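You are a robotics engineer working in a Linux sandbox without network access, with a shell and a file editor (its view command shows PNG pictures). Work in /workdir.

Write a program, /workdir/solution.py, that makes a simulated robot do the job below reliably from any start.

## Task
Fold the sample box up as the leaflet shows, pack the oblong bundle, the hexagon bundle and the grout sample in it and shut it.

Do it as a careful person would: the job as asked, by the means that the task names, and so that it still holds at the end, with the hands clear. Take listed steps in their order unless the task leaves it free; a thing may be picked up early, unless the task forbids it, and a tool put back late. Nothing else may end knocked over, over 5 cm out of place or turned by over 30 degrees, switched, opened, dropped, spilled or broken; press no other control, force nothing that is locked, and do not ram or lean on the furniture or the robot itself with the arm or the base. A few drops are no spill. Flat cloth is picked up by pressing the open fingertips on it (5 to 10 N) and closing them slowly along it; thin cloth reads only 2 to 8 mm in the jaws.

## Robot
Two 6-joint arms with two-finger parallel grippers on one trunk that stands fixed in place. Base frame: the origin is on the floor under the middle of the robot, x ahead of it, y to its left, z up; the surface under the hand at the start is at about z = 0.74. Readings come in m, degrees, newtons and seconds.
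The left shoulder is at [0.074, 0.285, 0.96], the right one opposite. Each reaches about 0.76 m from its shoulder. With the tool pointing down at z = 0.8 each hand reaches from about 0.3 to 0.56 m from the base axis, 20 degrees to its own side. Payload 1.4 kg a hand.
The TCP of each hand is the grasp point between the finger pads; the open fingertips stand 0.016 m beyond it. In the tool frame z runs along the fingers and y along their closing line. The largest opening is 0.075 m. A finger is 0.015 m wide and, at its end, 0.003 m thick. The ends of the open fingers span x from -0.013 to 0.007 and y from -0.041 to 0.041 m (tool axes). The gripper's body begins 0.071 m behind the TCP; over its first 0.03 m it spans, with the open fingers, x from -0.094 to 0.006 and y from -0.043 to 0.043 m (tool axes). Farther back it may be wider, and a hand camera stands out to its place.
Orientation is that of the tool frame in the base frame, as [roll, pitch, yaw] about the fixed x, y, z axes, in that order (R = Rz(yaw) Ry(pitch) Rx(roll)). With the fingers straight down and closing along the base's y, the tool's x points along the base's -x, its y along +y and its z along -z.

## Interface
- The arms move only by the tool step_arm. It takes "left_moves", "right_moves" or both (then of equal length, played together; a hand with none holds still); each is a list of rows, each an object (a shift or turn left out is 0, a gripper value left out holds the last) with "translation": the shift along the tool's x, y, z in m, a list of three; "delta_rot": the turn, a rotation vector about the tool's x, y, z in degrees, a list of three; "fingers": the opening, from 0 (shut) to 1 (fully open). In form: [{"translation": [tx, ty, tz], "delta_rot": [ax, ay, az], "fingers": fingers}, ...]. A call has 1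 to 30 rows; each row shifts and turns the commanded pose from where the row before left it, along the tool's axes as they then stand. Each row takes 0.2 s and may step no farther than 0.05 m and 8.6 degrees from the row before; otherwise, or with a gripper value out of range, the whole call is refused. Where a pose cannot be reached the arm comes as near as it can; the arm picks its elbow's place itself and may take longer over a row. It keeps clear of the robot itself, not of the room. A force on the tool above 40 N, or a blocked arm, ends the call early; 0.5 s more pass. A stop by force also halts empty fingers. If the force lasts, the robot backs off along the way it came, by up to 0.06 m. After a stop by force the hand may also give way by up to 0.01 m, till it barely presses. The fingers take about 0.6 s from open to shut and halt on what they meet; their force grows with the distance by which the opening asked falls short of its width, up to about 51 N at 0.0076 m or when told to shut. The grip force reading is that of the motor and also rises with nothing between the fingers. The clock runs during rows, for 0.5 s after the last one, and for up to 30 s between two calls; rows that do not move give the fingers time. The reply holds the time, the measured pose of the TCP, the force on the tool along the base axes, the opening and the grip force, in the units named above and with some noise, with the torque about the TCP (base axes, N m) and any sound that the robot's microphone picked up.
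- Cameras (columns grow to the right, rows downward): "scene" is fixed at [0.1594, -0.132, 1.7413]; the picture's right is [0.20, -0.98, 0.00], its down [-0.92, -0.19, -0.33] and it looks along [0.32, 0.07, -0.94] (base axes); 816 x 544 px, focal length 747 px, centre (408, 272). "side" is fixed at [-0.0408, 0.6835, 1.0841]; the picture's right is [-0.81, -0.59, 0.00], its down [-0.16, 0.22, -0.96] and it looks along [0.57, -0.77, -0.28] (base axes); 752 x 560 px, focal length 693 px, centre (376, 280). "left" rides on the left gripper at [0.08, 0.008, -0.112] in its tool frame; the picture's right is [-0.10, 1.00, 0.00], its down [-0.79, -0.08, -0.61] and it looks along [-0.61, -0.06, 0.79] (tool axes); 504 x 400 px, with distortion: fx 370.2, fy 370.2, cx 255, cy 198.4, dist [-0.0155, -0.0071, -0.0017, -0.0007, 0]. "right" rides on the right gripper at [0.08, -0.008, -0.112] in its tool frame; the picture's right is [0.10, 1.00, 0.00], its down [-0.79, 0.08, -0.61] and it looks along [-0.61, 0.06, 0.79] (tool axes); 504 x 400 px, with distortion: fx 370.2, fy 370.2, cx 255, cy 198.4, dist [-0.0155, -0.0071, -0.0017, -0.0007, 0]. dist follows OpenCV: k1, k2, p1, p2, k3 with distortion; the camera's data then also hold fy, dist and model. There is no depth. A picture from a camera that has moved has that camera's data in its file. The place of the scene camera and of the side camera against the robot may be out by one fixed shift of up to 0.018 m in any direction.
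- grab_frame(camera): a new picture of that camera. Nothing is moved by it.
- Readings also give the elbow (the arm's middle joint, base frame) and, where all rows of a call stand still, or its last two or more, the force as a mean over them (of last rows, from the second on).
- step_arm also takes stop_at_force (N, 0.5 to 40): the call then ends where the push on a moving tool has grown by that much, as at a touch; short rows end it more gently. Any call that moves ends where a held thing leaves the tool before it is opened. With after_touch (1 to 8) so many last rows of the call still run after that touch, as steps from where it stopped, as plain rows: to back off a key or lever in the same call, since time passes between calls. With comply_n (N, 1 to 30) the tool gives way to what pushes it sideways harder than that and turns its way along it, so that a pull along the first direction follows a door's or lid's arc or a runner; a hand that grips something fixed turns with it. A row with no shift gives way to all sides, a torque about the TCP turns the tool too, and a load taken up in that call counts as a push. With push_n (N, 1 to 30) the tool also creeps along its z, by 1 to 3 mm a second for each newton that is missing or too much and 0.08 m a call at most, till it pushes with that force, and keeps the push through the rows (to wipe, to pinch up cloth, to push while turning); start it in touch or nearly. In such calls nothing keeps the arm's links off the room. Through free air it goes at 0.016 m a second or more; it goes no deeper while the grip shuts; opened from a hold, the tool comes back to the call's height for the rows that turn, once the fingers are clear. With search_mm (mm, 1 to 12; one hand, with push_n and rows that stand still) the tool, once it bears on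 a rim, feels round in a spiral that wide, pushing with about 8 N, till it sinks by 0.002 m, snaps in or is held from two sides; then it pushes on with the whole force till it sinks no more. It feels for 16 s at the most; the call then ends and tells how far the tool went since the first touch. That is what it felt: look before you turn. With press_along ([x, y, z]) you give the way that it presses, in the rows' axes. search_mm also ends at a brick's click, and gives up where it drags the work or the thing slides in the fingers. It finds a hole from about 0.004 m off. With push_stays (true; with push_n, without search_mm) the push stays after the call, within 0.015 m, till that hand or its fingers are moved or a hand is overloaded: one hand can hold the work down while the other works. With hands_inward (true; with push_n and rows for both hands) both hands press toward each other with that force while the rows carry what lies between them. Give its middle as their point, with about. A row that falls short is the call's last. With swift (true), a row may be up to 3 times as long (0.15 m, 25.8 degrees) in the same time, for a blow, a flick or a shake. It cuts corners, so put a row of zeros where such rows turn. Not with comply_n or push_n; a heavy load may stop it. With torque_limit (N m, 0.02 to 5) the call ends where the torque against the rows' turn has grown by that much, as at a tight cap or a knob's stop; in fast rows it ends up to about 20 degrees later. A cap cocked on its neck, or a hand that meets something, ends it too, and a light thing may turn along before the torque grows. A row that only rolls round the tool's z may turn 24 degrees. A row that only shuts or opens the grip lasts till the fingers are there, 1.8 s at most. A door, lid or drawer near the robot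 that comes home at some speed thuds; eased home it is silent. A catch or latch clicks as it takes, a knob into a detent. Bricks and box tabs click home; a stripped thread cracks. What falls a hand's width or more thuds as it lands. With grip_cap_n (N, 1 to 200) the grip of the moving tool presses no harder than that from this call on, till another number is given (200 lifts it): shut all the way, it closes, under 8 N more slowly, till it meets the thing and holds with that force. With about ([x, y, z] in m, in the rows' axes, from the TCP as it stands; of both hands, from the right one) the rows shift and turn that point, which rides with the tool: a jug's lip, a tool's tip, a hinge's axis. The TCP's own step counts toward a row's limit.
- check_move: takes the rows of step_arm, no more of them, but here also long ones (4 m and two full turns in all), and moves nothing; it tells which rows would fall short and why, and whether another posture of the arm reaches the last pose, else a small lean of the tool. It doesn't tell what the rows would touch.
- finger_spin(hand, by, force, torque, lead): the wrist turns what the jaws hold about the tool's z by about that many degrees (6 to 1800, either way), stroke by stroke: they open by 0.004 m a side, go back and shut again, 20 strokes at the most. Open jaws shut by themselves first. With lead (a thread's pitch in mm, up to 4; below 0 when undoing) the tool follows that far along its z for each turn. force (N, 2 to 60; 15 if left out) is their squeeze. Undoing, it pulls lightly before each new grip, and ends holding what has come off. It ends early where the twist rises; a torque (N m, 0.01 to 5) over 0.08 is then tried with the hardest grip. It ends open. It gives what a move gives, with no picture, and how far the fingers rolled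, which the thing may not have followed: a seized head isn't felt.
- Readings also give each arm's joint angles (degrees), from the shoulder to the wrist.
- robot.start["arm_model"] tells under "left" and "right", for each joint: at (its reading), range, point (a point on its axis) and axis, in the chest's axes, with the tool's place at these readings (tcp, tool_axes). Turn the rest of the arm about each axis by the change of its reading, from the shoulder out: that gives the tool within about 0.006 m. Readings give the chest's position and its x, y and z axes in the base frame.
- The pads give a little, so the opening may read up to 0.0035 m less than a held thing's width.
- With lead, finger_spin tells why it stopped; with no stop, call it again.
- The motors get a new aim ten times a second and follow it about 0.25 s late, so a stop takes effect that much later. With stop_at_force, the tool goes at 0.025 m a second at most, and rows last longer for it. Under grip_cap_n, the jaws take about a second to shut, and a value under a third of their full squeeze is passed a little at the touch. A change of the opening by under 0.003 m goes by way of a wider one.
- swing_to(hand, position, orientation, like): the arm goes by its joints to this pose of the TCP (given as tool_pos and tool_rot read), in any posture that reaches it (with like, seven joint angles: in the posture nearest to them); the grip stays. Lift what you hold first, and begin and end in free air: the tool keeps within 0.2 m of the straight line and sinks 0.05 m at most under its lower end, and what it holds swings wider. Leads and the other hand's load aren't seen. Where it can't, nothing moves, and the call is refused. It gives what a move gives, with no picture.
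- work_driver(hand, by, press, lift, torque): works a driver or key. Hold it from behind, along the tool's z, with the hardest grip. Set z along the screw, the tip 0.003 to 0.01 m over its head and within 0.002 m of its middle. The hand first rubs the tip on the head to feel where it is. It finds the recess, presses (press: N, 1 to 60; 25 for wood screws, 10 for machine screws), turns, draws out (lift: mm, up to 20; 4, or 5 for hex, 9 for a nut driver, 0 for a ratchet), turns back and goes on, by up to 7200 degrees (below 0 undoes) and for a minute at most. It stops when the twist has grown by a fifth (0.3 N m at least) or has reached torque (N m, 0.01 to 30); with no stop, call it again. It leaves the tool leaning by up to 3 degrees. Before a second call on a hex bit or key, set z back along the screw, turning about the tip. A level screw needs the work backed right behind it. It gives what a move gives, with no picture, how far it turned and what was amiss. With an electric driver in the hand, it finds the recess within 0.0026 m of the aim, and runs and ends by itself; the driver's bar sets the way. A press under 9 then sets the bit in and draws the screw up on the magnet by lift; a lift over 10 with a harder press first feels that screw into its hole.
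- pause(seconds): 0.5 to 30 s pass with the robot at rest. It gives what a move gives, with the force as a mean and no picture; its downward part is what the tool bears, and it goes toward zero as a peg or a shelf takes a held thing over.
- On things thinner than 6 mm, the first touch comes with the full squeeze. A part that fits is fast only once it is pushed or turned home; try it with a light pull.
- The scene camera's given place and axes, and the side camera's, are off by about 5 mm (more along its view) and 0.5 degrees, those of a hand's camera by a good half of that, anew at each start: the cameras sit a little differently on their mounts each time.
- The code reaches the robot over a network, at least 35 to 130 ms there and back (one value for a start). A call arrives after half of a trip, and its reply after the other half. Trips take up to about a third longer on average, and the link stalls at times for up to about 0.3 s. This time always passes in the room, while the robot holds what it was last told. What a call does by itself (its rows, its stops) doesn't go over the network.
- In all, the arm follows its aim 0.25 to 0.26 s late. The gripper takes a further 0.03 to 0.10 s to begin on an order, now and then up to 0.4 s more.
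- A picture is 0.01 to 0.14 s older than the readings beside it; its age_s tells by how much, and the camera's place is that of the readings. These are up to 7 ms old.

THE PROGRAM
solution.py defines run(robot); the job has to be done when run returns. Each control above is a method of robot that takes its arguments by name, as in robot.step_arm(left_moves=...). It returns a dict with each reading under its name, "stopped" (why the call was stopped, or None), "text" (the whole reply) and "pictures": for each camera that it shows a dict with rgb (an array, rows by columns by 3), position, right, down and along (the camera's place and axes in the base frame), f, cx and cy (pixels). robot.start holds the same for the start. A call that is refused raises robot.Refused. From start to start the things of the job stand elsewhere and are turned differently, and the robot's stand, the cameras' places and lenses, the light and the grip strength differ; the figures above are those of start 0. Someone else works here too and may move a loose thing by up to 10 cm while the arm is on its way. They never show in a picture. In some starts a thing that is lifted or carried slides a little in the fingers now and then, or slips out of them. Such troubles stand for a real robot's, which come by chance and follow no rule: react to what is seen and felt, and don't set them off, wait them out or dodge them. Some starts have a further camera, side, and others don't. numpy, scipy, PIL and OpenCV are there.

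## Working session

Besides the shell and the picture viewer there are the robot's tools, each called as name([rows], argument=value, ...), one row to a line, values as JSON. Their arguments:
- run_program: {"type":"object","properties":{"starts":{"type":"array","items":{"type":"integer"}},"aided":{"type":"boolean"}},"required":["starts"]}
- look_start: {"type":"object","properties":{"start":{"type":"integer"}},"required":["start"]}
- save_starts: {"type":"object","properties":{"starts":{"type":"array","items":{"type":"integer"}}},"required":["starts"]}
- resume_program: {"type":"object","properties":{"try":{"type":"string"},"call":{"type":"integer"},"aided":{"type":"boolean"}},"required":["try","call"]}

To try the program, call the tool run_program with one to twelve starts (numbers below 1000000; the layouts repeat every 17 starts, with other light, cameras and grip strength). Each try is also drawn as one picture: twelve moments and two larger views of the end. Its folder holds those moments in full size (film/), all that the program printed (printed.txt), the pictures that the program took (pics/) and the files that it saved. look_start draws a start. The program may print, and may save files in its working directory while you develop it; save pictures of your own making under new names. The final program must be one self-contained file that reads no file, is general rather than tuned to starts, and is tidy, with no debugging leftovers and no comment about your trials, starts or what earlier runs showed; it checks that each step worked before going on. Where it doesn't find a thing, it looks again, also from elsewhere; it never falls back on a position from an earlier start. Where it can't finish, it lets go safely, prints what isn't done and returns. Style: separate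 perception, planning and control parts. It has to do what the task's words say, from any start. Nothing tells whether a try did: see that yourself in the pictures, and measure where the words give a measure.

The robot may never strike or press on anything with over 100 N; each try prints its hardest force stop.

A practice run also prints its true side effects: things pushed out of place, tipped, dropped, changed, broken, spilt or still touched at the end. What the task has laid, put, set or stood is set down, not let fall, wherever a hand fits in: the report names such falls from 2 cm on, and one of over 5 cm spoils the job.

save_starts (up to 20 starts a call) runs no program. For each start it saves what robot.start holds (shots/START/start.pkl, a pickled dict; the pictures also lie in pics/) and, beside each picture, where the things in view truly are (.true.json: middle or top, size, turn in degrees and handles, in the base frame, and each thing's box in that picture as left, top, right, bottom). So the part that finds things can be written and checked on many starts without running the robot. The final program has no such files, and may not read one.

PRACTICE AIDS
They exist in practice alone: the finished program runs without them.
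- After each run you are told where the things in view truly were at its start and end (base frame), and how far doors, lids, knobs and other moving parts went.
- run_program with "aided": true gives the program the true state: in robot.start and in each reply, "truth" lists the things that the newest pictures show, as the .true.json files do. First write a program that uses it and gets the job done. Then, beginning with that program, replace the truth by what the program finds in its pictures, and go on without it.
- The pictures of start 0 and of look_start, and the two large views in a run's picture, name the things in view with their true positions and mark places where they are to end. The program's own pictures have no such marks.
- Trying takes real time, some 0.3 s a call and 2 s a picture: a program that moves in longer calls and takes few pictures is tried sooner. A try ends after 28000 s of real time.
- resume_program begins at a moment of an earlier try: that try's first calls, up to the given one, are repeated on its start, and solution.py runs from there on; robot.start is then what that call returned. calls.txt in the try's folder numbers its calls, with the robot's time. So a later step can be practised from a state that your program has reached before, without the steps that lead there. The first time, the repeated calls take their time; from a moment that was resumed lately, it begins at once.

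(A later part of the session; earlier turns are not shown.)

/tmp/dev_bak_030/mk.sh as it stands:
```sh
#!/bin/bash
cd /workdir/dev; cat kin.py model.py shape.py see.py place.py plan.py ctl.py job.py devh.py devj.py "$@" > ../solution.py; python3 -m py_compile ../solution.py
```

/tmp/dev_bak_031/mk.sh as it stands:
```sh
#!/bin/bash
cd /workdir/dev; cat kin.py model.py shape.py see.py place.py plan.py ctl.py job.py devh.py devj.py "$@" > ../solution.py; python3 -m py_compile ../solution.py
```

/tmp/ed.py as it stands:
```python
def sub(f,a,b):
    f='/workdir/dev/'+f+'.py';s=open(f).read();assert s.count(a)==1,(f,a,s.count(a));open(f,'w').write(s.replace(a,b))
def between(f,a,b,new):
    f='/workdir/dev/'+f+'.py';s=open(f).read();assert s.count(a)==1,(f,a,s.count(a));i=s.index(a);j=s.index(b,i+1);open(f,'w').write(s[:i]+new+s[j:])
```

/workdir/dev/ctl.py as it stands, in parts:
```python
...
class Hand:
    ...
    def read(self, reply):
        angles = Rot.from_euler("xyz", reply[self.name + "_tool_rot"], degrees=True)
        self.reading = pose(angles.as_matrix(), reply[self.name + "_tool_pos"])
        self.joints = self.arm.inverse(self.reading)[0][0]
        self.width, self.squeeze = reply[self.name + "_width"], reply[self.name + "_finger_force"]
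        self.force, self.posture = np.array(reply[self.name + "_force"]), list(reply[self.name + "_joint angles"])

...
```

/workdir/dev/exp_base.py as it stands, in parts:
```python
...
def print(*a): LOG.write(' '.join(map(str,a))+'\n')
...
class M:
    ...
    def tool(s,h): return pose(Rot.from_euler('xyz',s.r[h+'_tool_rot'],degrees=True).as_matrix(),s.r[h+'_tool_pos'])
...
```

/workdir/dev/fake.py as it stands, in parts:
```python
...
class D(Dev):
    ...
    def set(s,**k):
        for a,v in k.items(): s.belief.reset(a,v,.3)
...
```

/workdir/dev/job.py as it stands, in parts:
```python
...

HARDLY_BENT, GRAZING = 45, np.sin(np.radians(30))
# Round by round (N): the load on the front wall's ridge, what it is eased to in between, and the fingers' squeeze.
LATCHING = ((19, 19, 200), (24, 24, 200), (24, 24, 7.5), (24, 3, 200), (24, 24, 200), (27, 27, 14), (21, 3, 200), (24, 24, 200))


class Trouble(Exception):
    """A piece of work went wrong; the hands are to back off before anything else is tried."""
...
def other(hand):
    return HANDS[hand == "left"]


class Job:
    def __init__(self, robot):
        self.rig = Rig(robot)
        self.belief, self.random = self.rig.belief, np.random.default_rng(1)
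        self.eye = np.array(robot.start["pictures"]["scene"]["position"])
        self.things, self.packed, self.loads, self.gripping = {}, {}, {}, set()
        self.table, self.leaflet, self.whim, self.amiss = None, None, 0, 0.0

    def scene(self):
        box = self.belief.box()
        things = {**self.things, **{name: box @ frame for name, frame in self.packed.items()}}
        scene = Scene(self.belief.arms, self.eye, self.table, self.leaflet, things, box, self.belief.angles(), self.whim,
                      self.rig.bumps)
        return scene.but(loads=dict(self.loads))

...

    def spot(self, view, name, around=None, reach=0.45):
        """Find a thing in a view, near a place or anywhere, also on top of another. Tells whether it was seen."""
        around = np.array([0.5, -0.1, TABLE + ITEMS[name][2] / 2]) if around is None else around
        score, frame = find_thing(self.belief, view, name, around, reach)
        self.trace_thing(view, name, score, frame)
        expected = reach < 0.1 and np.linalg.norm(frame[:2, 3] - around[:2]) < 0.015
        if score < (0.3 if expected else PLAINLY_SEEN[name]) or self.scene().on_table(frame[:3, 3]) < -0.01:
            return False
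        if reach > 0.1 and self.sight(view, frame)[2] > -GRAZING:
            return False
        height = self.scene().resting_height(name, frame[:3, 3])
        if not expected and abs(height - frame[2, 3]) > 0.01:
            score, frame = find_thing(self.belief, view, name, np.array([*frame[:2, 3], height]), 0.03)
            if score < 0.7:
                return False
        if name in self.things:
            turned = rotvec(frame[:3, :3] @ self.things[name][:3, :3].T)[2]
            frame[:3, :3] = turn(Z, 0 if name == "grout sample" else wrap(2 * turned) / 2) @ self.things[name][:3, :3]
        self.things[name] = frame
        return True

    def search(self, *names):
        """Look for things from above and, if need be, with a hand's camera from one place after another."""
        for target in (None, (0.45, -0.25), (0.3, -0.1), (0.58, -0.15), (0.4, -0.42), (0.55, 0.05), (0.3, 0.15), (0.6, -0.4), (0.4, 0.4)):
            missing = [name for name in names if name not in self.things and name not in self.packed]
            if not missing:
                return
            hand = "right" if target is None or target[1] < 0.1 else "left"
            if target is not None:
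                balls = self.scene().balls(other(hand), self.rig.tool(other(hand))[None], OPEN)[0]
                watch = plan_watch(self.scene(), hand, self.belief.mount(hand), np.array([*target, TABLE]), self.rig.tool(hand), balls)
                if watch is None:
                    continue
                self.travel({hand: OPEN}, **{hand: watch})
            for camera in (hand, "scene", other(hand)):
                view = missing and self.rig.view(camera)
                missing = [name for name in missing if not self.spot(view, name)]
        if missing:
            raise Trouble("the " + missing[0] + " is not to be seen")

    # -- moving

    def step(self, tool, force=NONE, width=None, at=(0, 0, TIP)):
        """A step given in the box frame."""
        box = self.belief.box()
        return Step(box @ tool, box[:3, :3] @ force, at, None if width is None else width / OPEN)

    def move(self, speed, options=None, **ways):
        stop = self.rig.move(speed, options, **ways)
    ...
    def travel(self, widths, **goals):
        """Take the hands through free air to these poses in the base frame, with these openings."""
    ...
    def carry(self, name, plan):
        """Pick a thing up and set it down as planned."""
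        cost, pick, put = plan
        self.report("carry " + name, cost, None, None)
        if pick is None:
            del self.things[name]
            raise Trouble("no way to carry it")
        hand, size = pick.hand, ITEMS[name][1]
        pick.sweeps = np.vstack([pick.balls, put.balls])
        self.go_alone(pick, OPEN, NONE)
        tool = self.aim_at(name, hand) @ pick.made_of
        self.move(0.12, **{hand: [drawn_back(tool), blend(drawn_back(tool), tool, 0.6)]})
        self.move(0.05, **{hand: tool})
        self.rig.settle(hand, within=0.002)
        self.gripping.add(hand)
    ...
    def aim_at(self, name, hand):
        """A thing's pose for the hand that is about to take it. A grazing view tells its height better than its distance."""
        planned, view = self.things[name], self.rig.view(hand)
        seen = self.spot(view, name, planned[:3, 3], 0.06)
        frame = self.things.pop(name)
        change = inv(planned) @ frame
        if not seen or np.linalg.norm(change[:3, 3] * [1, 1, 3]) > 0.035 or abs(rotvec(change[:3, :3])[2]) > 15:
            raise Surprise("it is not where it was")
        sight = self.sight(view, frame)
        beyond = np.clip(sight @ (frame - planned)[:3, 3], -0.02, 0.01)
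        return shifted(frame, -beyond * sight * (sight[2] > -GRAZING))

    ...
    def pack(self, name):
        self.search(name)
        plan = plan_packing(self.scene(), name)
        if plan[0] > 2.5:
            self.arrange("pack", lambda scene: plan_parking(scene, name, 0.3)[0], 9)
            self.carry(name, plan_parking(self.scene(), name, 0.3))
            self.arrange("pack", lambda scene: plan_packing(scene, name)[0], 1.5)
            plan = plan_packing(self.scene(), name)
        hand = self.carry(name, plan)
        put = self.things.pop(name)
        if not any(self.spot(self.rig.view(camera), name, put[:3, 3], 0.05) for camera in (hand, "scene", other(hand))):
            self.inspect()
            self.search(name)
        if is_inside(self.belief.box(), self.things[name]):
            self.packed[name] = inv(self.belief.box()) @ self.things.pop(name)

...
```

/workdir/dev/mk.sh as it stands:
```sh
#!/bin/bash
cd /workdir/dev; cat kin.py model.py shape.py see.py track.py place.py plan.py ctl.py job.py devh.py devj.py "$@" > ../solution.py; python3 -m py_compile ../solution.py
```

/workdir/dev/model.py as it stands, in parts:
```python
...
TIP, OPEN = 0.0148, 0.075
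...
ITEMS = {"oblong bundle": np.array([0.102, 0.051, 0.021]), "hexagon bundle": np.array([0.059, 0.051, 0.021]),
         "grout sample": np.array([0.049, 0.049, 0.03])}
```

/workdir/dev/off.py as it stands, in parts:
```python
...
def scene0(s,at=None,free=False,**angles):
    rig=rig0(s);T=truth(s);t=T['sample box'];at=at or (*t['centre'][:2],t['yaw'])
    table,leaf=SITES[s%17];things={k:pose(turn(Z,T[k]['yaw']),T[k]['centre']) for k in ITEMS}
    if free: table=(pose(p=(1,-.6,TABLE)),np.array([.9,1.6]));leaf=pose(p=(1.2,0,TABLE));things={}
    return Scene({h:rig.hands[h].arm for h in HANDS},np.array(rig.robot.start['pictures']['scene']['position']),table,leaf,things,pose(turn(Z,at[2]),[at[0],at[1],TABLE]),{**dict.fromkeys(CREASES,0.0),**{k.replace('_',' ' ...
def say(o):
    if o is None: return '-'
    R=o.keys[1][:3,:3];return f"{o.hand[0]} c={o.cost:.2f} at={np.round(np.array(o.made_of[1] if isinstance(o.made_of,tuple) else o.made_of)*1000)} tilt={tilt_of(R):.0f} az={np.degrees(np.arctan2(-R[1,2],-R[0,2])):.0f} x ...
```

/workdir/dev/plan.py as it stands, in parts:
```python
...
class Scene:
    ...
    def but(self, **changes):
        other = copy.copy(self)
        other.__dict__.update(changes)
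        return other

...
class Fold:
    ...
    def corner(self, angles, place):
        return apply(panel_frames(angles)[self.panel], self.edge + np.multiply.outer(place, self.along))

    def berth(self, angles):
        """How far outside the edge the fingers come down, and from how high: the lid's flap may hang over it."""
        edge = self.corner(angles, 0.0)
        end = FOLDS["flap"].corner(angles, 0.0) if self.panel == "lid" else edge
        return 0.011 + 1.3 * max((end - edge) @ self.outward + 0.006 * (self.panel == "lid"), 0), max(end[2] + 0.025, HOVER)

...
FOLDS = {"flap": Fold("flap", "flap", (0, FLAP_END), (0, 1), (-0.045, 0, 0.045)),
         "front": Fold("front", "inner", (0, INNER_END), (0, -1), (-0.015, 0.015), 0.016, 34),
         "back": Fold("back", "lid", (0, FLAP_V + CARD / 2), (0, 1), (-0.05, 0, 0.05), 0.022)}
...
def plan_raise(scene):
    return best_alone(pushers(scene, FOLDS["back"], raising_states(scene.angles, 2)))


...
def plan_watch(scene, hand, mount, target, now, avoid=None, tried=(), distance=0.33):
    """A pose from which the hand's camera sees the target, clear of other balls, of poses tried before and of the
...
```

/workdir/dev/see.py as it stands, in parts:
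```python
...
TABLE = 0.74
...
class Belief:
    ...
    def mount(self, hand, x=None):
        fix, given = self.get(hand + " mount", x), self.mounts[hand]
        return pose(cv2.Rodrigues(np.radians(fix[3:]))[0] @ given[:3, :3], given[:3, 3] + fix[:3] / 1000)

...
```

```bash
cd /workdir; sed -n '47,112p;660,830p' dev/plan.py
```

```text
class Scene:
    """The arms, the table, the leaflet, the loose things and the box, as the planner takes them."""

    def __init__(self, arms, eye, table, leaflet, things, box, angles, whim=0, bumps=0):
        self.arms, self.eye, self.table, self.leaflet = arms, eye, table, leaflet
        self.things, self.box, self.angles, self.whim, self.loads = things, box, angles, whim, {}
        self.wary, self.allows = 0.02 * min(bumps, 3), lambda worker, holder: True
        deep, wide, high = LEAFLET
        stand = block(leaflet, (0, -wide / 2 - 0.015, 0), (deep, wide / 2 + 0.015, high))
        for row, x in ((0, deep), (3, 0)):
            normal = leaflet[:3, :3] @ unit([high * np.sign(x - deep / 2), 0, deep / 2])
            stand[row] = [*normal, normal @ apply(leaflet, [x, 0, 0])]
        corner = table[0]
        self.walls = [block(corner, (-0.015, -2, -1), (2, 3, 2)), block(corner, (-3, -2, -1), (2, 0.02, 2))]
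        self.fixed = [stand, block(np.eye(4), (-0.1, -0.45, 0.8), (0.172, 0.45, 0.895)), *self.walls]
        self.top = block(np.eye(4), (-1, -2, 0), (2, 2, TABLE))

    def but(self, **changes):
        other = copy.copy(self)
        other.__dict__.update(changes)
        return other

    def on_table(self, points):
        """How far inside the table's outline these points lie."""
        corner, size = self.table
        inward = apply(inv(corner), points[..., :3])[..., :2] * [-1, 1]
        return np.minimum(inward, size - inward).min(-1)

    def loose(self):
        """The things that are not in the box."""
        return {name: frame for name, frame in self.things.items() if not is_inside(self.box, frame)}

    def resting_height(self, name, place):
        """How high a thing's middle lies at this place: on the table, or on another thing."""
        under = [frame[2, 3] + ITEMS[k][2] / 2 for k, frame in self.things.items()
                 if k != name and (np.abs(apply(inv(frame), place)) < ITEMS[k] / 2 + 0.012)[:2].all()]
        return max([TABLE, *under]) + ITEMS[name][2] / 2

    def solids(self, angles=None, touched=()):
        """The solids that the fingers must keep off, and those that they may touch."""
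        frames = panel_frames({**self.angles, **(angles or {})})
        parts = {name: block(self.box @ frames[name], [*ring.min(0), 0], [*ring.max(0), CARD])
                 for name, (*_, ring) in PANELS.items()}
        parts.update({name: block(frame, -ITEMS[name] / 2, ITEMS[name] / 2) for name, frame in self.things.items()})
        flat = [name for name in frames if apply(frames[name], at_height(PANELS[name][3], 0))[:, 2].max() < 0.006]
        touched = {*touched, *(flat if "table" in touched else ())}
        parts["table"] = self.top
        return (self.fixed + [solid for name, solid in parts.items() if name not in touched],
                [solid for name, solid in parts.items() if name in touched])

    def balls(self, hand, tools, width):
        parts = [hand_balls(tools, width), arm_balls(self.arms[hand].inverse(tools)[2])]
        return np.concatenate(parts + ([carried(tools, self.loads[hand])] if hand in self.loads else []), 1)

    def room(self, hand, balls, angles=None, touched=()):
        """Room around the fingers and around the rest of the arm."""
        off, met = self.solids(angles, touched)
        trunk = np.concatenate([balls[:, HAND_BALLS:HAND_BALLS + 5], np.tile([*BASES[hand], 0.05], (len(balls), 1, 1))], 1)
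        body = balls[:, FINGER_BALLS:HAND_BALLS]
        own = np.linalg.norm(body[:, :, None, :3] - trunk[:, None, :, :3], axis=3) - body[..., 3:] - trunk[:, None, :, 3]
        rest = np.minimum(gaps(balls[:, FINGER_BALLS:], off + met), own.min((1, 2)) - 0.012)
        return gaps(balls[:, :FINGER_BALLS], off), rest


# ----------------------------------------------------------------------------- planning: choosing how to hold the hands

    "near front ear": [(0.37, 0.02, 10), (0.4, 0.03, 40)],
    "far front ear": [(0.36, 0.0, 5), (0.35, -0.08, 35)],
    "near back ear": [(0.38, 0.03, 0), (0.43, 0.06, 20)],
    "far back ear": [(0.37, 0.04, 5), (0.38, 0.07, 20)],
    "front": [(0.38, 0.01, 0), (0.35, 0.05, 20), (0.39, 0.0, 40)],
    "roll": [(0.36, -0.02, 5), (0.34, -0.02, 20)],
    "near wing": [(0.45, -0.095, 0), (0.39, -0.14, -10)],
    "far wing": [(0.41, -0.05, 20), (0.43, 0.0, 40)],
    "flap": [(0.4, -0.06, 0), (0.42, -0.04, 20)],
    "lid": [(0.39, -0.07, 0), (0.39, 0.0, -15)],
    "back": [(0.41, -0.07, 5), (0.41, 0.0, 20)],
    "pack": [(0.38, -0.04, 20), (0.37, 0.05, 30)],
    "shut": [(0.38, -0.11, 10), (0.38, -0.04, 35)],
}


def standing(stands):
    stands = np.atleast_2d(stands)
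    return tool_poses(Rot.from_euler("z", stands[:, 2:], degrees=True).as_matrix(), at_height(stands[:, :2], TABLE), (0, 0, 0))


def stand_of(box):
    return np.array([*box[:2, 3], rotvec(box[:3, :3])[2]])


def free_slides(scene, goals):
    """Which of these stands the box reaches in a straight slide, well on the table and clear of all that is on it."""
    frames = np.array(list(panel_frames(scene.angles).values()))[EDGES.panel[::5]]
    rim = np.einsum("nij,nj->ni", frames[:, :3, :3], at_height(EDGES.point[::5], CARD)) + frames[:, :3, 3]
    feet = at_height(np.vstack([oblong(0.085, 0.08), [(0, 0.2 * (scene.angles["back"] < 10))]]), 0)
    solids = scene.fixed + [block(frame, -ITEMS[name] / 2, ITEMS[name] / 2) for name, frame in scene.loose().items()]

    def rooms(stands):
        edge = carried(standing(stands), at_height(rim, 0.002))
        borne = scene.on_table(carried(standing(stands), at_height(feet, 0))).min(1)
        return np.stack([gaps(edge, solids), borne, edge[..., 0].min(1) - 0.06], 1)

    here = stand_of(scene.box)
    free = np.flatnonzero((rooms(goals) > 0.018).all(1))
    for share in (0.12, 0.25, 0.4, 0.6, 0.8):
        free = free[(rooms(here + share * (goals[free] - here)) > np.minimum(rooms(here) - 0.002, 0.014)).all(1)] if len(free) else free
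    return np.isin(np.arange(len(goals)), free)


def plan_stand(scene, work, cost_of, good, tried=16):
    """The stand to slide the box to for a piece of work, or None if it does as well where it is."""
    best = (cost_of(scene), None)
    if best[0] < good + 0.5:
        return None
    apart = lambda stand: np.linalg.norm((STANDS - stand) * STAND_SCALE, axis=1)
    order = np.min([apart(stand) + 0.02 * k for k, stand in enumerate(HANDY[work])], 0) + 0.12 * apart(stand_of(scene.box))
    order[~free_slides(scene, STANDS)] = np.inf
    if not standing_walls(scene.angles):
        order[np.abs(STANDS[:, 2] - stand_of(scene.box)[2]) > DRAG_TURN] = np.inf
    for k, stand in enumerate(STANDS[unlike(order, STANDS * STAND_SCALE, tried, 0.045)]):
        cost = cost_of(scene.but(box=standing(stand)[0]))
        if cost + 0.5 < best[0]:
            best = (cost + 0.5, stand)
        if best[0] < good + 0.5 + 0.12 * k:
            break
    return best[1]


# ----------------------------------------------------------------------------- planning: the loose things

GRIP_TURNS = {"oblong bundle": 2, "hexagon bundle": 6, "grout sample": 18}
SLOT_V = {"oblong bundle": 0.01, "hexagon bundle": 0.04, "grout sample": -0.023}
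WORK_MIDDLE = np.array([0.38, 0.0])


def grasps(name):
    """Open hands around a thing, in its own frame, and what each costs; a long thing may be taken off its middle."""
    count, (length, width, height) = GRIP_TURNS[name], ITEMS[name]
    axes = np.array([turn(Z, 360 * k / count) @ turn(X, roll) @ aim(-Z, X) @ turn(Y, pitch)
                     for k in range(count) for pitch in range(-49, 36, 7) for roll in (-8, 0, 8)])
    tips = np.outer(0.0035 + np.abs(axes[:, 2, :2]) @ [0.0062, OPEN / 2], Z)
    middle = axes @ [-0.39, 0, -1]
    tips -= middle * [1, 1, 0] * (0.55 * height - tips[:, 2:]) / middle[:, 2:]
    cost = (tilt_of(axes) / 50) ** 2 + 6 * np.abs(axes[:, 2, 1])
    offsets = (0, -0.018, 0.018) if length > 1.5 * width else (0,)
    return (np.vstack([tool_poses(axes, tips + [x, 0, -height / 2]) for x in offsets]),
            np.concatenate([cost + 60 * abs(x) for x in offsets]))


def drawn_back(tools):
    return raised(tools @ pose(p=-0.03 * Z), 0.025)


def plan_carry(scene, name, goals, dear, height):
    """A hand that picks a thing up, and its way of setting it down at the best of these poses (in the box frame)."""
    holds, cost = grasps(name)
    tools = inv(scene.box) @ scene.things[name] @ holds
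    checks = [(OPEN, None, ()), (OPEN, None, ("table", name))]
    best, ajar, kinds = (np.inf, None, None), ITEMS[name][1] + 0.009, set()
    for pick in options(scene, np.stack([drawn_back(tools), tools], 1), checks, cost, holds, count=70, tried=400):
        kind = (pick.hand, *inv(pick.made_of)[:3, 2:].round(3).flat)
        if pick.cost < best[0] and kind not in kinds and len(kinds) < 24:
            kinds.add(kind)
            down = goals @ pick.made_of
            keys = np.stack([raised(down, height), raised(down, 0.03), down], 1)
            clear = [(ajar, None, (name,))] * 2 + [(ajar, None, ("table", name))]
            cost, put = best_alone(options(scene, keys, clear, dear, goals, [pick.hand], count=1, tried=60))
            best = min(best, (pick.cost + cost, pick, put), key=lambda plan: plan[0])
    return best


def plan_parking(scene, name, aside=3.0):
    """Carry a thing to where a hand can take it straight from above; aside tells how much it matters to leave room for folding."""
    spots = GRID[::4, ::4].reshape(-1, 3) + ITEMS[name][2] / 2 * Z
    others, radius = scene.but(things={k: frame for k, frame in scene.things.items() if k != name}), ITEMS[name][0] / 2
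    cost = aside * shortfall(np.linalg.norm(spots[:, :2] - WORK_MIDDLE, axis=1), 0.18, 0.46)
    cost += shortfall(scene.on_table(spots), radius + 0.02, radius + 0.08) + (spots[:, 1] > 0) + shortfall(-spots[:, 1], -0.6, -0.5)
    cost += shortfall(gaps(at_height(spots, radius)[:, None], others.solids()[0][:-1]), 0.016, 0.05)
    cost += shortfall(gaps(at_height(spots, 0)[:, None], scene.walls), 0.07, 0.11)
    goals, dear = [], []
    for base in BASES.values():
        reach = np.linalg.norm(spots[:, :2] - base[:2], axis=1)
        total = cost + 1.5 * shortfall(-reach, -0.6, -0.43) + shortfall(reach, 0.25, 0.32)
        for i in unlike(total, spots, 6, 0.05):
            goals += [pose(turn(Z, yaw), spots[i]) for yaw in range(0, 360, 20)]
            dear += [total[i]] * 18
    return plan_carry(scene, name, inv(scene.box) @ goals, np.array(dear), 0.045) if goals else (np.inf, None, None)


def plan_packing(scene, name):
    """Carry a thing into the box: the oblong bundle along one side, the two others along the other one."""
    packed = [apply(inv(scene.box), frame[:3, 3])[0] * (1 if (k == name or "oblong bundle" not in (k, name)) else -1)
              for k, frame in scene.things.items() if k != name and k not in scene.loose()]
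    yaws = (90, 270) if name == "oblong bundle" else range(0, 360, 10)
    goals = np.array([pose(turn(Z, yaw), [0.036 * side, SLOT_V[name], CARD + ITEMS[name][2] / 2])
                      for side in (np.sign(packed[:1]) if packed else (-1, 1)) for yaw in yaws])
    return plan_carry(scene, name, goals, np.zeros(len(goals)), 0.075)


# ----------------------------------------------------------------------------- planning: looking, and ways through free air

IN_SIGHT = unit([0, -0.15, 1])
OUTLOOKS = np.array([turn(Z, azimuth) @ turn(Y, elevation) @ aim(X, -Y) @ turn(Z, roll) for azimuth in range(0, 360, 15)
                     for elevation in (30, 42, 54, 68, 82) for roll in (-50, -25, 0, 25, 50)])


def plan_watch(scene, hand, mount, target, now, avoid=None, tried=(), distance=0.33):
    """A pose from which the hand's camera sees the target, clear of other balls, of poses tried before and of the
    scene camera's view; failing that, one in which the hand is out of the way and only turned toward it."""
    scales, own = np.repeat([0.8, 1.0, 1.25, 1.5, 1.8], len(OUTLOOKS)), np.sign(BASES[hand][1])
    axes = np.tile(OUTLOOKS, (5, 1, 1))
    watching = tool_poses(axes, target - distance * scales[:, None] * (axes @ IN_SIGHT), (0, 0, 0)) @ inv(mount)
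    resting = np.array([pose(turn(Z, yaw) @ aim(-Z, -X), (x, own * y, z)) for yaw in range(-100, 101, 25) for x in (0.26, 0.33, 0.4)
                        for y in (0.2, 0.27, 0.34, 0.45, 0.55) for z in (0.9, 1.0, 1.08)])
    cameras = resting @ mount
    astray = np.arccos((unit(target - cameras[:, :3, 3]) * (cameras[:, :3, :3] @ IN_SIGHT)).sum(1))
    sight = np.array([[*(target + s * (scene.eye - target)), 0.1 * (1 - s)] for s in np.arange(0.1, 0.6, 0.06)])
    best = (np.inf, None)
    for tools, cost in ((watching, np.abs(scales - 1)), (resting, 2.4 + 1.5 * np.minimum(astray, 1))):
        joints, margin, skeleton = scene.arms[hand].inverse(tools)
        cost = cost + shortfall(margin, 8, 25) + np.abs(joints - scene.arms[hand].inverse(now)[0]).max(1) / 150
        cost += shortfall(tools[:, 2, 3] - TABLE, 0.075, 0.12) + (tilt_of(tools) / 60) ** 2
        cost += shortfall(tools[:, 0, 3], 0.22, 0.28) + shortfall(tools[:, 1, 3] * own, -0.02, 0.1)
        cost += shortfall(gaps(arm_balls(skeleton), scene.walls), 0.015, 0.03)
        cost += sum(3 * np.exp(-np.square((tools - old) @ mount[:, 3]).sum(1) / 0.15 ** 2) for old in tried)
        index = unlike(cost, np.column_stack([(tools @ mount)[:, :3, 3], tools[:, :3, 3]]), 250, 0.05)
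        if not len(index):
            continue
        balls = scene.balls(hand, tools[index], OPEN)
        cost = cost[index] + shortfall(np.minimum(*scene.room(hand, balls)), 0.015, 0.05)
        cost += np.clip(-ball_gaps(balls[:, FINGER_BALLS:], sight) / 0.1, 0, None)
        if avoid is not None:
            cost += 12 * shortfall(ball_gaps(balls[:, ::2], avoid[::2]), 0.04, 0.2)
        best = min(best, (cost.min(), tools[index[cost.argmin()]]), key=lambda choice: choice[0])
    return best[1]
```

```bash
cd /workdir; cat dev/ed.py; cat > dev/t11.py <<'E'
from off import *
import time
done=dict(near=90,far=90,near_front_ear=88,far_front_ear=88,near_back_ear=85,far_back_ear=85,front=89.5,top=89,inner=90,near_wing=95,far_wing=95)
for s in (145,140,138):
  for at in ((0.38,-0.11,10),(0.38,-0.04,35)):
    for b,l,f in ((35,6,58),(25,20,65),(22,18,64),(30,21,65),(26,28,61)):
        sc=scene0(s,at,back=b,lid=l,flap=f,**done).but(things={})
        t=time.time();c,w=plan_raise(sc)
        print(s,at,b,l,f,'raise %.2f'%c,say(w),'berth',np.round(1000*np.array(FOLDS['back'].berth(sc.angles))),'corner',1000*FOLDS['back'].corner(sc.angles,0.),'%.1fs'%(time.time()-t))
E
cd dev; time python3 t11.py; sed -n 1,45p plan.py; grep -n "def crease_moment" -A10 *.py | head -30
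```

```text
def sub(f,a,b):
    f='/workdir/dev/'+f+'.py';s=open(f).read();assert s.count(a)==1,(f,a,s.count(a));open(f,'w').write(s.replace(a,b))
def between(f,a,b,new):
    f='/workdir/dev/'+f+'.py';s=open(f).read();assert s.count(a)==1,(f,a,s.count(a));i=s.index(a);j=s.index(b,i+1);open(f,'w').write(s[:i]+new+s[j:])


# ----------------------------------------------------------------------------- planning: what is in the way

BASES = {"left": np.array([0.06, 0.3, 0.92]), "right": np.array([0.06, -0.3, 0.92])}
FINGER_BALLS = len(finger_balls(0))
HAND_BALLS = FINGER_BALLS + len(BODY)


def block(frame, low, high):
    """A box as six planes (normal, offset)."""
    normals = np.vstack([frame[:3, :3].T, -frame[:3, :3].T])
    return np.column_stack([normals, normals @ frame[:3, 3] + np.r_[high, -np.array(low)]])


TRUNK = block(np.eye(4), (-0.1, -0.45, 0), (0.172, 0.45, 0.895))


def gaps(balls, solids):
    """The least room between each set of balls (..., n, 4) and the solids."""
    if not len(solids):
        return np.ones(balls.shape[:-2])
    planes = np.float32(solids).transpose(1, 0, 2)
    centres = np.float32(balls[..., :3]).reshape(-1, 3)
    beyond = centres @ planes[0, :, :3].T - planes[0, :, 3]
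    for plane in planes[1:]:
        np.maximum(beyond, centres @ plane[:, :3].T - plane[:, 3], out=beyond)
    return (beyond.min(1).reshape(balls.shape[:-1]) - balls[..., 3]).min(-1)


def ball_gaps(sets, others):
    """The least room between each set of balls (..., n, 4) and other balls (m, 4)."""
    a, b = np.float32(sets).reshape(-1, 4), np.float32(others)
    square = (a[:, :3] ** 2).sum(1)[:, None] + (b[:, :3] ** 2).sum(1) - 2 * a[:, :3] @ b[:, :3].T
    return ((np.sqrt(np.maximum(square, 0)) - b[:, 3]).min(1) - a[:, 3]).reshape(sets.shape[:-1]).min(-1)


def shortfall(value, least, ample):
    """A cost that is 0 where the value is ample, 1 where it just does, and endless below."""
    return np.where(value < least, np.inf, np.clip((ample - value) / (ample - least), 0, 1) ** 2)


def is_inside(box, frame):
    return np.abs(apply(inv(box), frame[:3, 3])[:2]).max() < 0.07

model.py:77:def crease_moment(crease, angle, rest):
model.py-78-    """What it takes (N m) to hold a crease at this angle: it springs at first, then gives at an even moment."""
model.py-79-    _, _, axis, ring = PANELS[crease]
model.py-80-    return np.ptp(ring @ axis[:2]) * (1.15 + 0.003 * angle) * np.clip((angle - rest) / (0.79 * rest + 13), 0, 1)
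model.py-81-
model.py-82-
model.py-83-def at_height(points, z):
model.py-84-    points = np.asarray(points, float)
model.py-85-    return np.column_stack([points, np.broadcast_to(z, len(points))])
model.py-86-
model.py-87-Traceback (most recent call last):
  File "/workdir/dev/t11.py", line 7, in <module>
    sc=scene0(s,at,back=b,lid=l,flap=f,**done).but(things={})
       ~~~~~~^^^^^^^^^^^^^^^^^^^^^^^^^^^^^^^^^
  File "/workdir/dev/off.py", line 14, in scene0
    rig=rig0(s);T=truth(s);t=T['sample box'];at=at or (*t['centre'][:2],t['yaw'])
                             ~^^^^^^^^^^^^^^
KeyError: 'sample box'

real	0m0.898s
user	0m0.778s
sys	0m0.128s
```

```bash
cd /workdir/dev; cat util.py | head -30; ls ../shots | tr '\n' ' '; sed -i 's/for s in (145,140,138)/for s in (145%17,140%17,138%17)/' t11.py; time python3 t11.py
```

```text
import json,pickle,numpy as np,cv2
from PIL import Image
def start(s): return pickle.load(open(f'/workdir/shots/{s}/start.pkl','rb'))
def truth(s):
    T={}
    for c in ['scene','left','right','side']:
        try:
            for t in json.load(open(f'/workdir/shots/{s}/pics/000_{c}.true.json'))['things']: T[t['name']]=t
        except Exception as e: pass
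    return T
def proj(p,P):
    P=np.asarray(P,float)-np.array(p['position'])
    x=P@np.array(p['right']);y=P@np.array(p['down']);z=P@np.array(p['along'])
    x=x/z;y=y/z
    if 'dist' in p:
        k1,k2,p1,p2,k3=p['dist'];r=x*x+y*y;g=1+k1*r+k2*r*r+k3*r**3
        x,y=x*g+2*p1*x*y+p2*(r+2*x*x),y*g+p1*(r+2*y*y)+2*p2*x*y
    return np.stack([p['f']*x+p['cx'],p.get('fy',p['f'])*y+p['cy']],-1)
def ortho(p,c,yaw,ext,res=0.0005,z=0.743):
    u=np.arange(ext[0],ext[1],res);v=np.arange(ext[3],ext[2],-res)
    U,V=np.meshgrid(u,v);a=np.radians(yaw)
    P=np.stack([c[0]+U*np.cos(a)-V*np.sin(a),c[1]+U*np.sin(a)+V*np.cos(a),np.full(U.shape,z)],-1)
    q=proj(p,P).astype(np.float32)
    return cv2.remap(p['rgb'],q[...,0],q[...,1],cv2.INTER_CUBIC)
0 1 10 11 12 13 14 15 16 17 18 19 2 20 21 22 23 24 25 26 27 28 29 3 30 31 32 33 34 35 36 37 38 39 4 40 41 42 43 44 45 46 47 48 49 5 50 51 52 53 54 55 56 6 7 8 9 9 (0.38, -0.11, 10) 35 6 58 raise 0.36 l c=0.36 at=0.0 tilt=16 az=112 x=-158 berth [ 11. 199.] corner [  0.  240.9 131. ] 0.2s
9 (0.38, -0.11, 10) 25 20 65 raise 0.21 l c=0.21 at=0.0 tilt=16 az=90 x=-137 berth [ 11. 197.] corner [  0.  238.  131.2] 0.2s
9 (0.38, -0.11, 10) 22 18 64 raise 0.28 l c=0.28 at=50.0 tilt=24 az=90 x=-140 berth [ 11. 186.] corner [  0.  248.1 118.8] 0.2s
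9 (0.38, -0.11, 10) 30 21 65 raise 0.20 l c=0.20 at=0.0 tilt=16 az=90 x=-137 berth [ 11. 210.] corner [  0.  224.1 146.1] 0.2s
9 (0.38, -0.11, 10) 26 28 61 raise 0.20 l c=0.20 at=0.0 tilt=16 az=90 x=-137 berth [ 11. 212.] corner [  0.  219.4 148. ] 0.2s
9 (0.38, -0.04, 35) 35 6 58 raise 0.37 l c=0.37 at=50.0 tilt=24 az=112 x=-177 berth [ 11. 199.] corner [  0.  240.9 131. ] 0.2s
9 (0.38, -0.04, 35) 25 20 65 raise 0.29 l c=0.29 at=50.0 tilt=24 az=112 x=-158 berth [ 11. 197.] corner [  0.  238.  131.2] 0.3s
9 (0.38, -0.04, 35) 22 18 64 raise 0.35 l c=0.35 at=50.0 tilt=16 az=90 x=-159 berth [ 11. 186.] corner [  0.  248.1 118.8] 0.2s
9 (0.38, -0.04, 35) 30 21 65 raise 0.23 l c=0.23 at=50.0 tilt=16 az=90 x=-159 berth [ 11. 210.] corner [  0.  224.1 146.1] 0.2s
9 (0.38, -0.04, 35) 26 28 61 raise 0.25 l c=0.25 at=50.0 tilt=16 az=90 x=-159 berth [ 11. 212.] corner [  0.  219.4 148. ] 0.2s
4 (0.38, -0.11, 10) 35 6 58 raise 0.36 l c=0.36 at=0.0 tilt=16 az=112 x=-158 berth [ 11. 199.] corner [  0.  240.9 131. ] 0.2s
4 (0.38, -0.11, 10) 25 20 65 raise 0.21 l c=0.21 at=0.0 tilt=16 az=90 x=-137 berth [ 11. 197.] corner [  0.  238.  131.2] 0.2s
4 (0.38, -0.11, 10) 22 18 64 raise 0.28 l c=0.28 at=50.0 tilt=24 az=90 x=-140 berth [ 11. 186.] corner [  0.  248.1 118.8] 0.2s
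4 (0.38, -0.11, 10) 30 21 65 raise 0.20 l c=0.20 at=0.0 tilt=16 az=90 x=-137 berth [ 11. 210.] corner [  0.  224.1 146.1] 0.2s
4 (0.38, -0.11, 10) 26 28 61 raise 0.20 l c=0.20 at=0.0 tilt=16 az=90 x=-137 berth [ 11. 212.] corner [  0.  219.4 148. ] 0.2s
4 (0.38, -0.04, 35) 35 6 58 raise 0.37 l c=0.37 at=50.0 tilt=24 az=112 x=-177 berth [ 11. 199.] corner [  0.  240.9 131. ] 0.2s
4 (0.38, -0.04, 35) 25 20 65 raise 0.29 l c=0.29 at=50.0 tilt=24 az=112 x=-158 berth [ 11. 197.] corner [  0.  238.  131.2] 0.2s
4 (0.38, -0.04, 35) 22 18 64 raise 0.35 l c=0.35 at=50.0 tilt=16 az=90 x=-159 berth [ 11. 186.] corner [  0.  248.1 118.8] 0.2s
4 (0.38, -0.04, 35) 30 21 65 raise 0.23 l c=0.23 at=50.0 tilt=16 az=90 x=-159 berth [ 11. 210.] corner [  0.  224.1 146.1] 0.2s
4 (0.38, -0.04, 35) 26 28 61 raise 0.25 l c=0.25 at=50.0 tilt=16 az=90 x=-159 berth [ 11. 212.] corner [  0.  219.4 148. ] 0.2s
2 (0.38, -0.11, 10) 35 6 58 raise 0.36 l c=0.36 at=0.0 tilt=16 az=112 x=-158 berth [ 11. 199.] corner [  0.  240.9 131. ] 0.2s
2 (0.38, -0.11, 10) 25 20 65 raise 0.22 l c=0.22 at=0.0 tilt=16 az=90 x=-137 berth [ 11. 197.] corner [  0.  238.  131.2] 0.2s
2 (0.38, -0.11, 10) 22 18 64 raise 0.28 l c=0.28 at=50.0 tilt=24 az=90 x=-140 berth [ 11. 186.] corner [  0.  248.1 118.8] 0.2s
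2 (0.38, -0.11, 10) 30 21 65 raise 0.20 l c=0.20 at=0.0 tilt=16 az=90 x=-137 berth [ 11. 210.] corner [  0.  224.1 146.1] 0.2s
2 (0.38, -0.11, 10) 26 28 61 raise 0.20 l c=0.20 at=0.0 tilt=16 az=90 x=-137 berth [ 11. 212.] corner [  0.  219.4 148. ] 0.2s
2 (0.38, -0.04, 35) 35 6 58 raise 0.37 l c=0.37 at=50.0 tilt=24 az=112 x=-177 berth [ 11. 199.] corner [  0.  240.9 131. ] 0.2s
2 (0.38, -0.04, 35) 25 20 65 raise 0.29 l c=0.29 at=50.0 tilt=24 az=112 x=-158 berth [ 11. 197.] corner [  0.  238.  131.2] 0.2s
2 (0.38, -0.04, 35) 22 18 64 raise 0.35 l c=0.35 at=50.0 tilt=16 az=90 x=-159 berth [ 11. 186.] corner [  0.  248.1 118.8] 0.2s
2 (0.38, -0.04, 35) 30 21 65 raise 0.23 l c=0.23 at=50.0 tilt=16 az=90 x=-159 berth [ 11. 210.] corner [  0.  224.1 146.1] 0.2s
2 (0.38, -0.04, 35) 26 28 61 raise 0.25 l c=0.25 at=50.0 tilt=16 az=90 x=-159 berth [ 11. 212.] corner [  0.  219.4 148. ] 0.2s
real	0m8.369s
user	0m11.288s
sys	0m0.707s
```

```bash
cd /workdir; python3 - <<'E'
exec(open('/workdir/dev/ed.py').read())
sub('job','''        self.things, self.packed, self.loads, self.gripping = {}, {}, {}, set()''','''        self.things, self.packed, self.lost, self.loads, self.gripping = {}, {}, {}, {}, set()''')
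sub('job','''    def spot(self, view, name, around=None, reach=0.45):
        """Find a thing in a view, near a place or anywhere, also on top of another. Tells whether it was seen."""
        around = np.array([0.5, -0.1, TABLE + ITEMS[name][2] / 2]) if around is None else around
''','''    def spot(self, view, name, around, reach):
        """Find a thing in a view within reach of a place, also on top of another thing. Tells whether it was seen."""
''')
between('job','''    def search(self, *names):''','''    # -- moving''','''    def forget(self, name):
        """A thing has to be looked for anew. Tells where it was thought to be."""
        self.lost[name] = self.things.pop(name)
        return self.lost[name]

    def search(self, *names):
        """Look for things from above and, if need be, with a hand's camera: where they last were, then all over the table."""
        missing = [name for name in names if name not in self.things and name not in self.packed]
        for target in (None, *(self.lost[name][:2, 3] for name in missing if name in self.lost), *LOOKOUTS):
            if not missing:
                return
            x, y = TABLE_MIDDLE if target is None else target
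            hand = "right" if y < 0.1 else "left"
            if target is not None:
                balls = self.scene().balls(other(hand), self.rig.tool(other(hand))[None], OPEN)[0]
                watch = plan_watch(self.scene(), hand, self.belief.mount(hand), np.array([x, y, TABLE]), self.rig.tool(hand), balls)
                if watch is None:
                    continue
                self.travel({hand: OPEN}, **{hand: watch})
            for camera in (hand, "scene", other(hand)):
                view = missing and self.rig.view(camera)
                missing = [name for name in missing if not self.spot(view, name, np.array([x, y, TABLE + ITEMS[name][2] / 2]), 0.45)]
        if missing:
            raise Trouble("the " + missing[0] + " is not to be seen")

''')
sub('job','''HARDLY_BENT, GRAZING = 45, np.sin(np.radians(30))
''','''HARDLY_BENT, GRAZING = 45, np.sin(np.radians(30))
TABLE_MIDDLE = (0.5, -0.1)
LOOKOUTS = ((0.45, -0.25), (0.3, -0.1), (0.58, -0.15), (0.4, -0.42), (0.55, 0.05), (0.3, 0.15), (0.6, -0.4), (0.4, 0.4))
''')
sub('job','''            del self.things[name]
            raise Trouble("no way to carry it")''','''            self.forget(name)
            raise Trouble("no way to carry it")''')
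sub('job','''        frame = self.things.pop(name)
        change''','''        frame = self.forget(name)
        change''')
sub('job','''        put = self.things.pop(name)''','''        put = self.forget(name)''')
E
grep -n "self.spot(" dev/*.py; cat dev/x_spoil.py dev/devh.py; cat dev/fk.sh; cat dev/lg.sh dev/ld.sh
```

```text
dev/job.py:206:                missing = [name for name in missing if not self.spot(view, name, np.array([x, y, TABLE + ITEMS[name][2] / 2]), 0.45)]
dev/job.py:787:        seen = self.spot(view, name, planned[:3, 3], 0.06)
dev/job.py:832:        if not any(self.spot(self.rig.view(camera), name, put[:3, 3], 0.05) for camera in (hand, "scene", other(hand))):

Dev0=Job
class Spoil(Dev0):
    spoilt=False
    def tuck(s):
        global tuck_stations
        x=s.x0;real=tuck_stations
        if not s.spoilt and abs(x-468)>12:
            print('TEST spoiling');s.spoilt=True
            def tuck_stations(*a):
                pull,over,tuck,press=real(*a);return pull,[],[],press[-3:]
        try: Dev0.tuck(s)
        finally: tuck_stations=real
    def survey(s):
        Dev0.survey(s);s.x0=s.belief.get('box')[0]
Job=Spoil

import pickle, time, gzip
np.set_printoptions(precision=1,suppress=True,linewidth=200)
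LOG=open('log.txt','w',buffering=1)
def print(*a): LOG.write(' '.join(map(str,a))+'\n')
TN={'front wall':'front','wall top':'top','inner wall':'inner','back wall':'back','lid flap':'flap','lid':'lid'}
for a,b in(('left','near'),('right','far')): TN.update({a+' side':b,a+' front ear':b+' front ear',a+' back ear':b+' back ear',a+' lid wing':b+' wing'})
CALLS=open('calls.pkl','wb')
class Spy:
    """dev wrapper: counts calls, keeps truth and a record"""
    def __init__(s,robot):
        s.robot=robot;s.start=robot.start;s.Refused=robot.Refused;s.n=0;s.T={};s.fresh={};s.r=robot.start;s.note(robot.start);s.rig=None;s.pics=0
    def note(s,r):
        s.fresh={}
        for t in r.get('truth') or []:
            n=t['name'].replace('sample box ','');s.T[TN.get(n,n)]=t;s.fresh[TN.get(n,n)]=t
    def __getattr__(s,k):
        def f(**kw):
            r=getattr(s.robot,k)(**kw);s.n+=1
            if r.get('pictures'): s.note(r)
            if 'time_s' in r: s.r=r;pickle.dump((s.n,k,kw,{a:b for a,b in r.items() if a not in('pictures','text')}),CALLS);CALLS.flush()
            known=('time_s','tool_pos','tool_rot','force','torque','width','joint','elbow','chest','taken','stops so far','hardest press','head pan')
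            extra=[l for l in r['text'].split('\n') if not any(k in l.split(':')[0] for k in known)]
            if k=='check_move' and 'fall short' not in r['text']: extra=[]
            if extra or r.get('stopped'): print('  >>',s.n,extra)
            return r
        return f
def status(rig,tag='',*hands):
    B=inv(rig.belief.box())
    for h in hands or HANDS:
        H=rig.hands[h]
        if H.last is None: continue
        print(f"{rig.robot.n} t={rig.robot.r['time_s']} {tag} {h[0]} tip",1000*apply(B@rig.tool(h),[0,0,TIP]),'miss',1000*B[:3,:3]@rig.miss(h),'dq',H.aimed-H.joints,'F',B[:3,:3]@H.force,'w %.1f'%(1000*H.width))
def overlay(belief,view):
    im=view.rgb.copy();o=Outline(belief,view,belief.mean,~EDGES.family(()))
    for p,r in zip(o.pixels,o.rim): cv2.circle(im,tuple(np.round(p).astype(int).tolist()),0,(255,0,0) if r else (0,255,255),-1)
    return im
LAST=[]
def TRACE(*a): LAST[:]=a
short=lambda c:''.join(w[0] for w in c.split()) if ' ' in c else c
def record(rig,views,before,T):
    spy=rig.robot;b=rig.belief
    for v in views: cv2.imwrite(f'o{spy.n:04d}_{v.name}.jpg',overlay(b,v)[...,::-1],[cv2.IMWRITE_JPEG_QUALITY,92])
    pickle.dump(dict(views=[{**{k:x for k,x in v.__dict__.items() if k in('name','joints','rgb','given','f','centre','focal','dist','size')},'kind':np.int8(v.kind),'table':v.table,'cast':rig.casts[v.name][1]} for v in views],before=before,after=(b.mean,b.cov),truth=T,locked=set(b.locked),mounts=b.mounts),gzip.open(f'w{spy.n:04d}.pkl.gz','wb',1))
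    t=T.get('sample box');box=''
    if t:
        e=b.get('box')-[*1000*np.array(t['centre'][:2]),t['yaw']];box='box %d %d %d'%tuple(np.round(e))+(' TILT %d'%t['tilt'] if t['tilt']>1 else '')
    ang=' '.join(f"{short(c)}={b.angle(c):.0f}"+(f"/{T[c]['now']:.0f}" if c in T else '')+('~%d'%b.spread(c)[0] if b.spread(c)>5 else '') for c in CREASES if before[1][b.part[c],b.part[c]]>2.9**2 or c in T and abs(T[c]['now']-b.angle(c))>(6 if c in b.locked else 4))
    print(spy.n,'LOOK',''.join(v.name[0] for v in views),' '.join('%d-%d'%p for p in zip(*LAST[1])),('AMISS %.1f'%LAST[0] if LAST[0]>1 else '')+'*'*(LAST[2]-1),box,ang)
#!/bin/bash
cd /workdir/dev; export OMP_NUM_THREADS=1; for s in "$@"; do python3 fake.py $s 2>&1 | tail -3 & done; wait
for s in "$@"; do grep -v "LOOK\|CHECK\|SPOT\|DONE\|survey" /tmp/dry$s/log.txt | sed 's/ [lr] c=.*//; s/ - | -//; s/PLAN [0-9]* //; s/ bundle//; s/ sample//; s/ 150 lead [0-9]*//' | cut -c1-60 | tr '\n' ';'; echo; tail -1 /tmp/dry$s/log.txt; done
#!/bin/bash
# lg.sh run_start [width] : compact log
grep -v -e "\['hardest press" /workdir/runs/$1/log.txt | sed "s/, 'hardest press[^']*'//; s/array//g; s/\.\([] ]\)/\1/g; s/  */ /g; s/\[ /[/g; s/ \]/]/g; s/ tilt=/ t/g; s/ az=/ a/g; s/ x=/ x/g; s/ at=/ /g; s/ c=/ /g; s/miss=//g; s/ CHECK//; s/PLAN/P/; s/ LOOK/ L/; s/hand out of reach, approached as far as the arm can/OOR/; s/; the commanded pose is now the measured one//; s/ (the readings are from after the stop)//; s/the force on the tool passed its limit/FORCE/" | cut -c1-${2:-130}
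#!/bin/bash
# only outcomes and troubles
/workdir/dev/lg.sh $1 $2 | grep -v -e '^P ' -e '^ ' -e '^[0-9]* L ' | sed 's/^DONE the /+/; s/^DONE /+/; s/ t=.*//' | tr '\n' '|'; echo
```

```bash
cd /workdir; dev/mk.sh; time dev/fk.sh 5 16 2>&1 | cut -c1-1500; python3 dev/build.py -w; wc solution.py; grep -n "TEST\|Spoil\|pickle\|open(" solution.py
```

```text
carry oblong 1.50;carry grout 2.14;carry hexagon 2.36;lift near 27 0.06;near 0.62;lift far 27 0.07;far 1.57;slide [35.  5. 20.] 1 0.00;lift front 27 0.11;near front ear 1.24;slide [37.  2. 10.] 1 0.00;far front ear 1.42;slide [39. -1.  0.] 1 0.00;near back ear 1.25;far back ear 1.25;front 0.47;slide [33.  8. 20.] 1 0.09;roll 2.86;roll 3.52;slide [43. -1. 40.] 1 0.04;lift far wing 27 0.13;far wing 1.60;slide [47. -7.  0.] 1 0.00;lift near wing 27 0.32;near wing 1.59;lift flap 27 0.05;flap 1.81;lid lift 0.77;back 0.66;carry oblong 1.17;carry hexagon 1.18;carry grout 1.00;slide [39. -1. 20.] 1 0.03;carry grout 0.46;raise 0.18;tuck 1.04;flap bend {'back': 2, 'lid': 0, 'flap': 122} 0.32;raise 0.26;tuck 1.36;tuck 0.73;tuck 0.56;tuck 0.76;tuck 0.77;tuck 0.71;tuck 0.81;FAILURE shutting the lid;
FAILURE shutting the lid
carry grout 1.30;carry hexagon 1.83;carry oblong 2.51;lift near 27 0.05;near 1.04;slide [35.  5. 30.] 1 0.00;lift far 27 0.36;far 1.88;lift front 27 0.10;near front ear 0.98;slide [35. -1. 10.] 1 0.00;far front ear 1.14;slide [43.  5. 40.] 1 0.00;near back ear 1.16;slide [35. -1. 10.] 1 0.00;far back ear 1.31;front 0.32;roll 1.00;roll 2.04;slide [41. -7. 30.] 1 0.00;lift far wing 27 0.26;far wing 1.50;slide [ 47. -10.  30.] 1 0.00;lift near wing 27 0.05;near wing 2.71;lift flap 27 0.05;flap 0.60;slide [39. -7. 10.] 1 0.00;lid lift 1.20;back 0.68;carry oblong 0.42;carry hexagon 0.83;carry grout 0.22;raise 0.18;tuck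 0.77;flap bend {'back': 2, 'lid': 0, 'flap': 122} 0.13;raise 0.23;tuck 0.90;tuck 0.66;tuck 0.38;tuck 0.66;tuck 0.46;tuck 0.70;tuck 0.61;FAILURE shutting the lid;
FAILURE shutting the lid
3059 lines
  3058  19688 163487 solution.py
real	1m21.807s
user	2m26.486s
sys	0m1.804s
```

```bash
cd /workdir; cat dev/fake.py | cut -c1-220
```

```text
# dry run of solution.py with an ideal robot (no contacts, no pictures): finds crashes
import sys,os;D_="/tmp/dry"+sys.argv[1];os.makedirs(D_,exist_ok=True);os.chdir(D_);sys.path.insert(0,'/workdir/dev')
from util import start,truth
exec(open('/workdir/solution.py').read())
S=int(sys.argv[1])
class Fake:
    class Refused(Exception):pass
    def __init__(s):
        s.start=start(S);s.r={k:v for k,v in s.start.items() if k!='pictures'};s.r.update(text='time_s: 0',stopped=None,pictures={})
        s.T={h:pose(Rot.from_euler('xyz',s.r[h+'_tool_rot'],degrees=True).as_matrix(),s.r[h+'_tool_pos']) for h in HANDS}
    def step_arm(s,**kw):
        for h in HANDS:
            for r in kw.get(h+'_moves',[]):
                assert np.linalg.norm(r['translation'])<=.05 and np.linalg.norm(r['delta_rot'])<=8.6
                s.T[h]=s.T[h]@pose(Rot.from_rotvec(r['delta_rot'],degrees=True).as_matrix(),r['translation']);s.r[h+'_width']=max(r['fingers']*OPEN,s.min)
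            H=J.rig.hands[h];T=H.arm.forward(H.aimed)
            s.r[h+'_tool_pos']=T[:3,3];s.r[h+'_tool_rot']=Rot.from_matrix(T[:3,:3]).as_euler('xyz',degrees=True)
        s.r['time_s']+=.5+.2*len(kw.get('left_moves') or kw.get('right_moves'));return s.r
    min=0.002
    def check_move(s,**kw): return dict(text='time_s: 0')
    def pause(s,seconds): s.r['time_s']+=seconds;return s.r
    def grab_frame(s,camera): return dict(text='time_s: 0',pictures=s.start['pictures'])
class D(Dev):
    def look(s,*c):
        for k in s.belief.unsure(2): s.set(**{k:s.belief.angle(k)})
        if s.lifting and len(c)==2 and s.spy.n>s.lifting[1]+8: s.set(**({s.lifting[0]:16} if s.lifting[0]!='front' else dict(top=6,inner=15)))
    lifting=None
    def check(s,t):pass
    def trace(s,*a):pass
    def spot(s,v,n,*a):
        if n not in s.things and len(a)==2: s.things[n]=pose(s.belief.box()[:3,:3]@turn(Z,90),a[0])
        if n not in s.things: t=truth(S)[n];s.things[n]=pose(turn(Z,t['yaw']),t['centre'])
        return True
    def feel_thing(s,*a):pass
    def set_down(s,h): print("SETDOWN");s.loads.pop(h)
    def carry(s,n,plan):
        if plan[1] is None:
            sc=s.scene();pickle.dump((sc.table,sc.leaflet,sc.things,sc.box,sc.angles),open('sc.pkl','wb'));raise Failure('carry')
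        return Dev.carry(s,n,plan)
    def set(s,**k):
        for a,v in k.items(): s.belief.reset(a,v,.3)
    def lift(s,c): s.lifting=(c,s.spy.n);Dev.lift(s,c);s.lifting=None
    def fold(s,c,o,*a): Dev.fold(s,c,o,*a);s.set(**{c:{'near':87,'far':87,'front':33,'back':48,'flap':60}.get(c,100)})
    def turn_ear(s,c): Dev.turn_ear(s,c);s.set(**{c:85})
    def roll_front(s): Dev.roll_front(s);s.rolls=getattr(s,'rolls',0)+1;s.rig.clicks=2*(s.rolls>1);s.set(front=90,top=81,inner=98)
    def lift_lid(s): Dev.lift_lid(s);s.set(back=16,lid=2)
    def shut(s):
        Dev.shut(s);s.shuts=getattr(s,'shuts',0)+1
        if s.shuts==1: s.set(back=52,lid=55,flap=29)
        else: s.set(back=90,lid=90)
        if s.shuts==3: PLAINLY_SEEN.update(dict.fromkeys(ITEMS,2))
J=D(Fake())
try: [f() for f in J.stages().values()]
except Failure as e: print('FAILURE',e)
```

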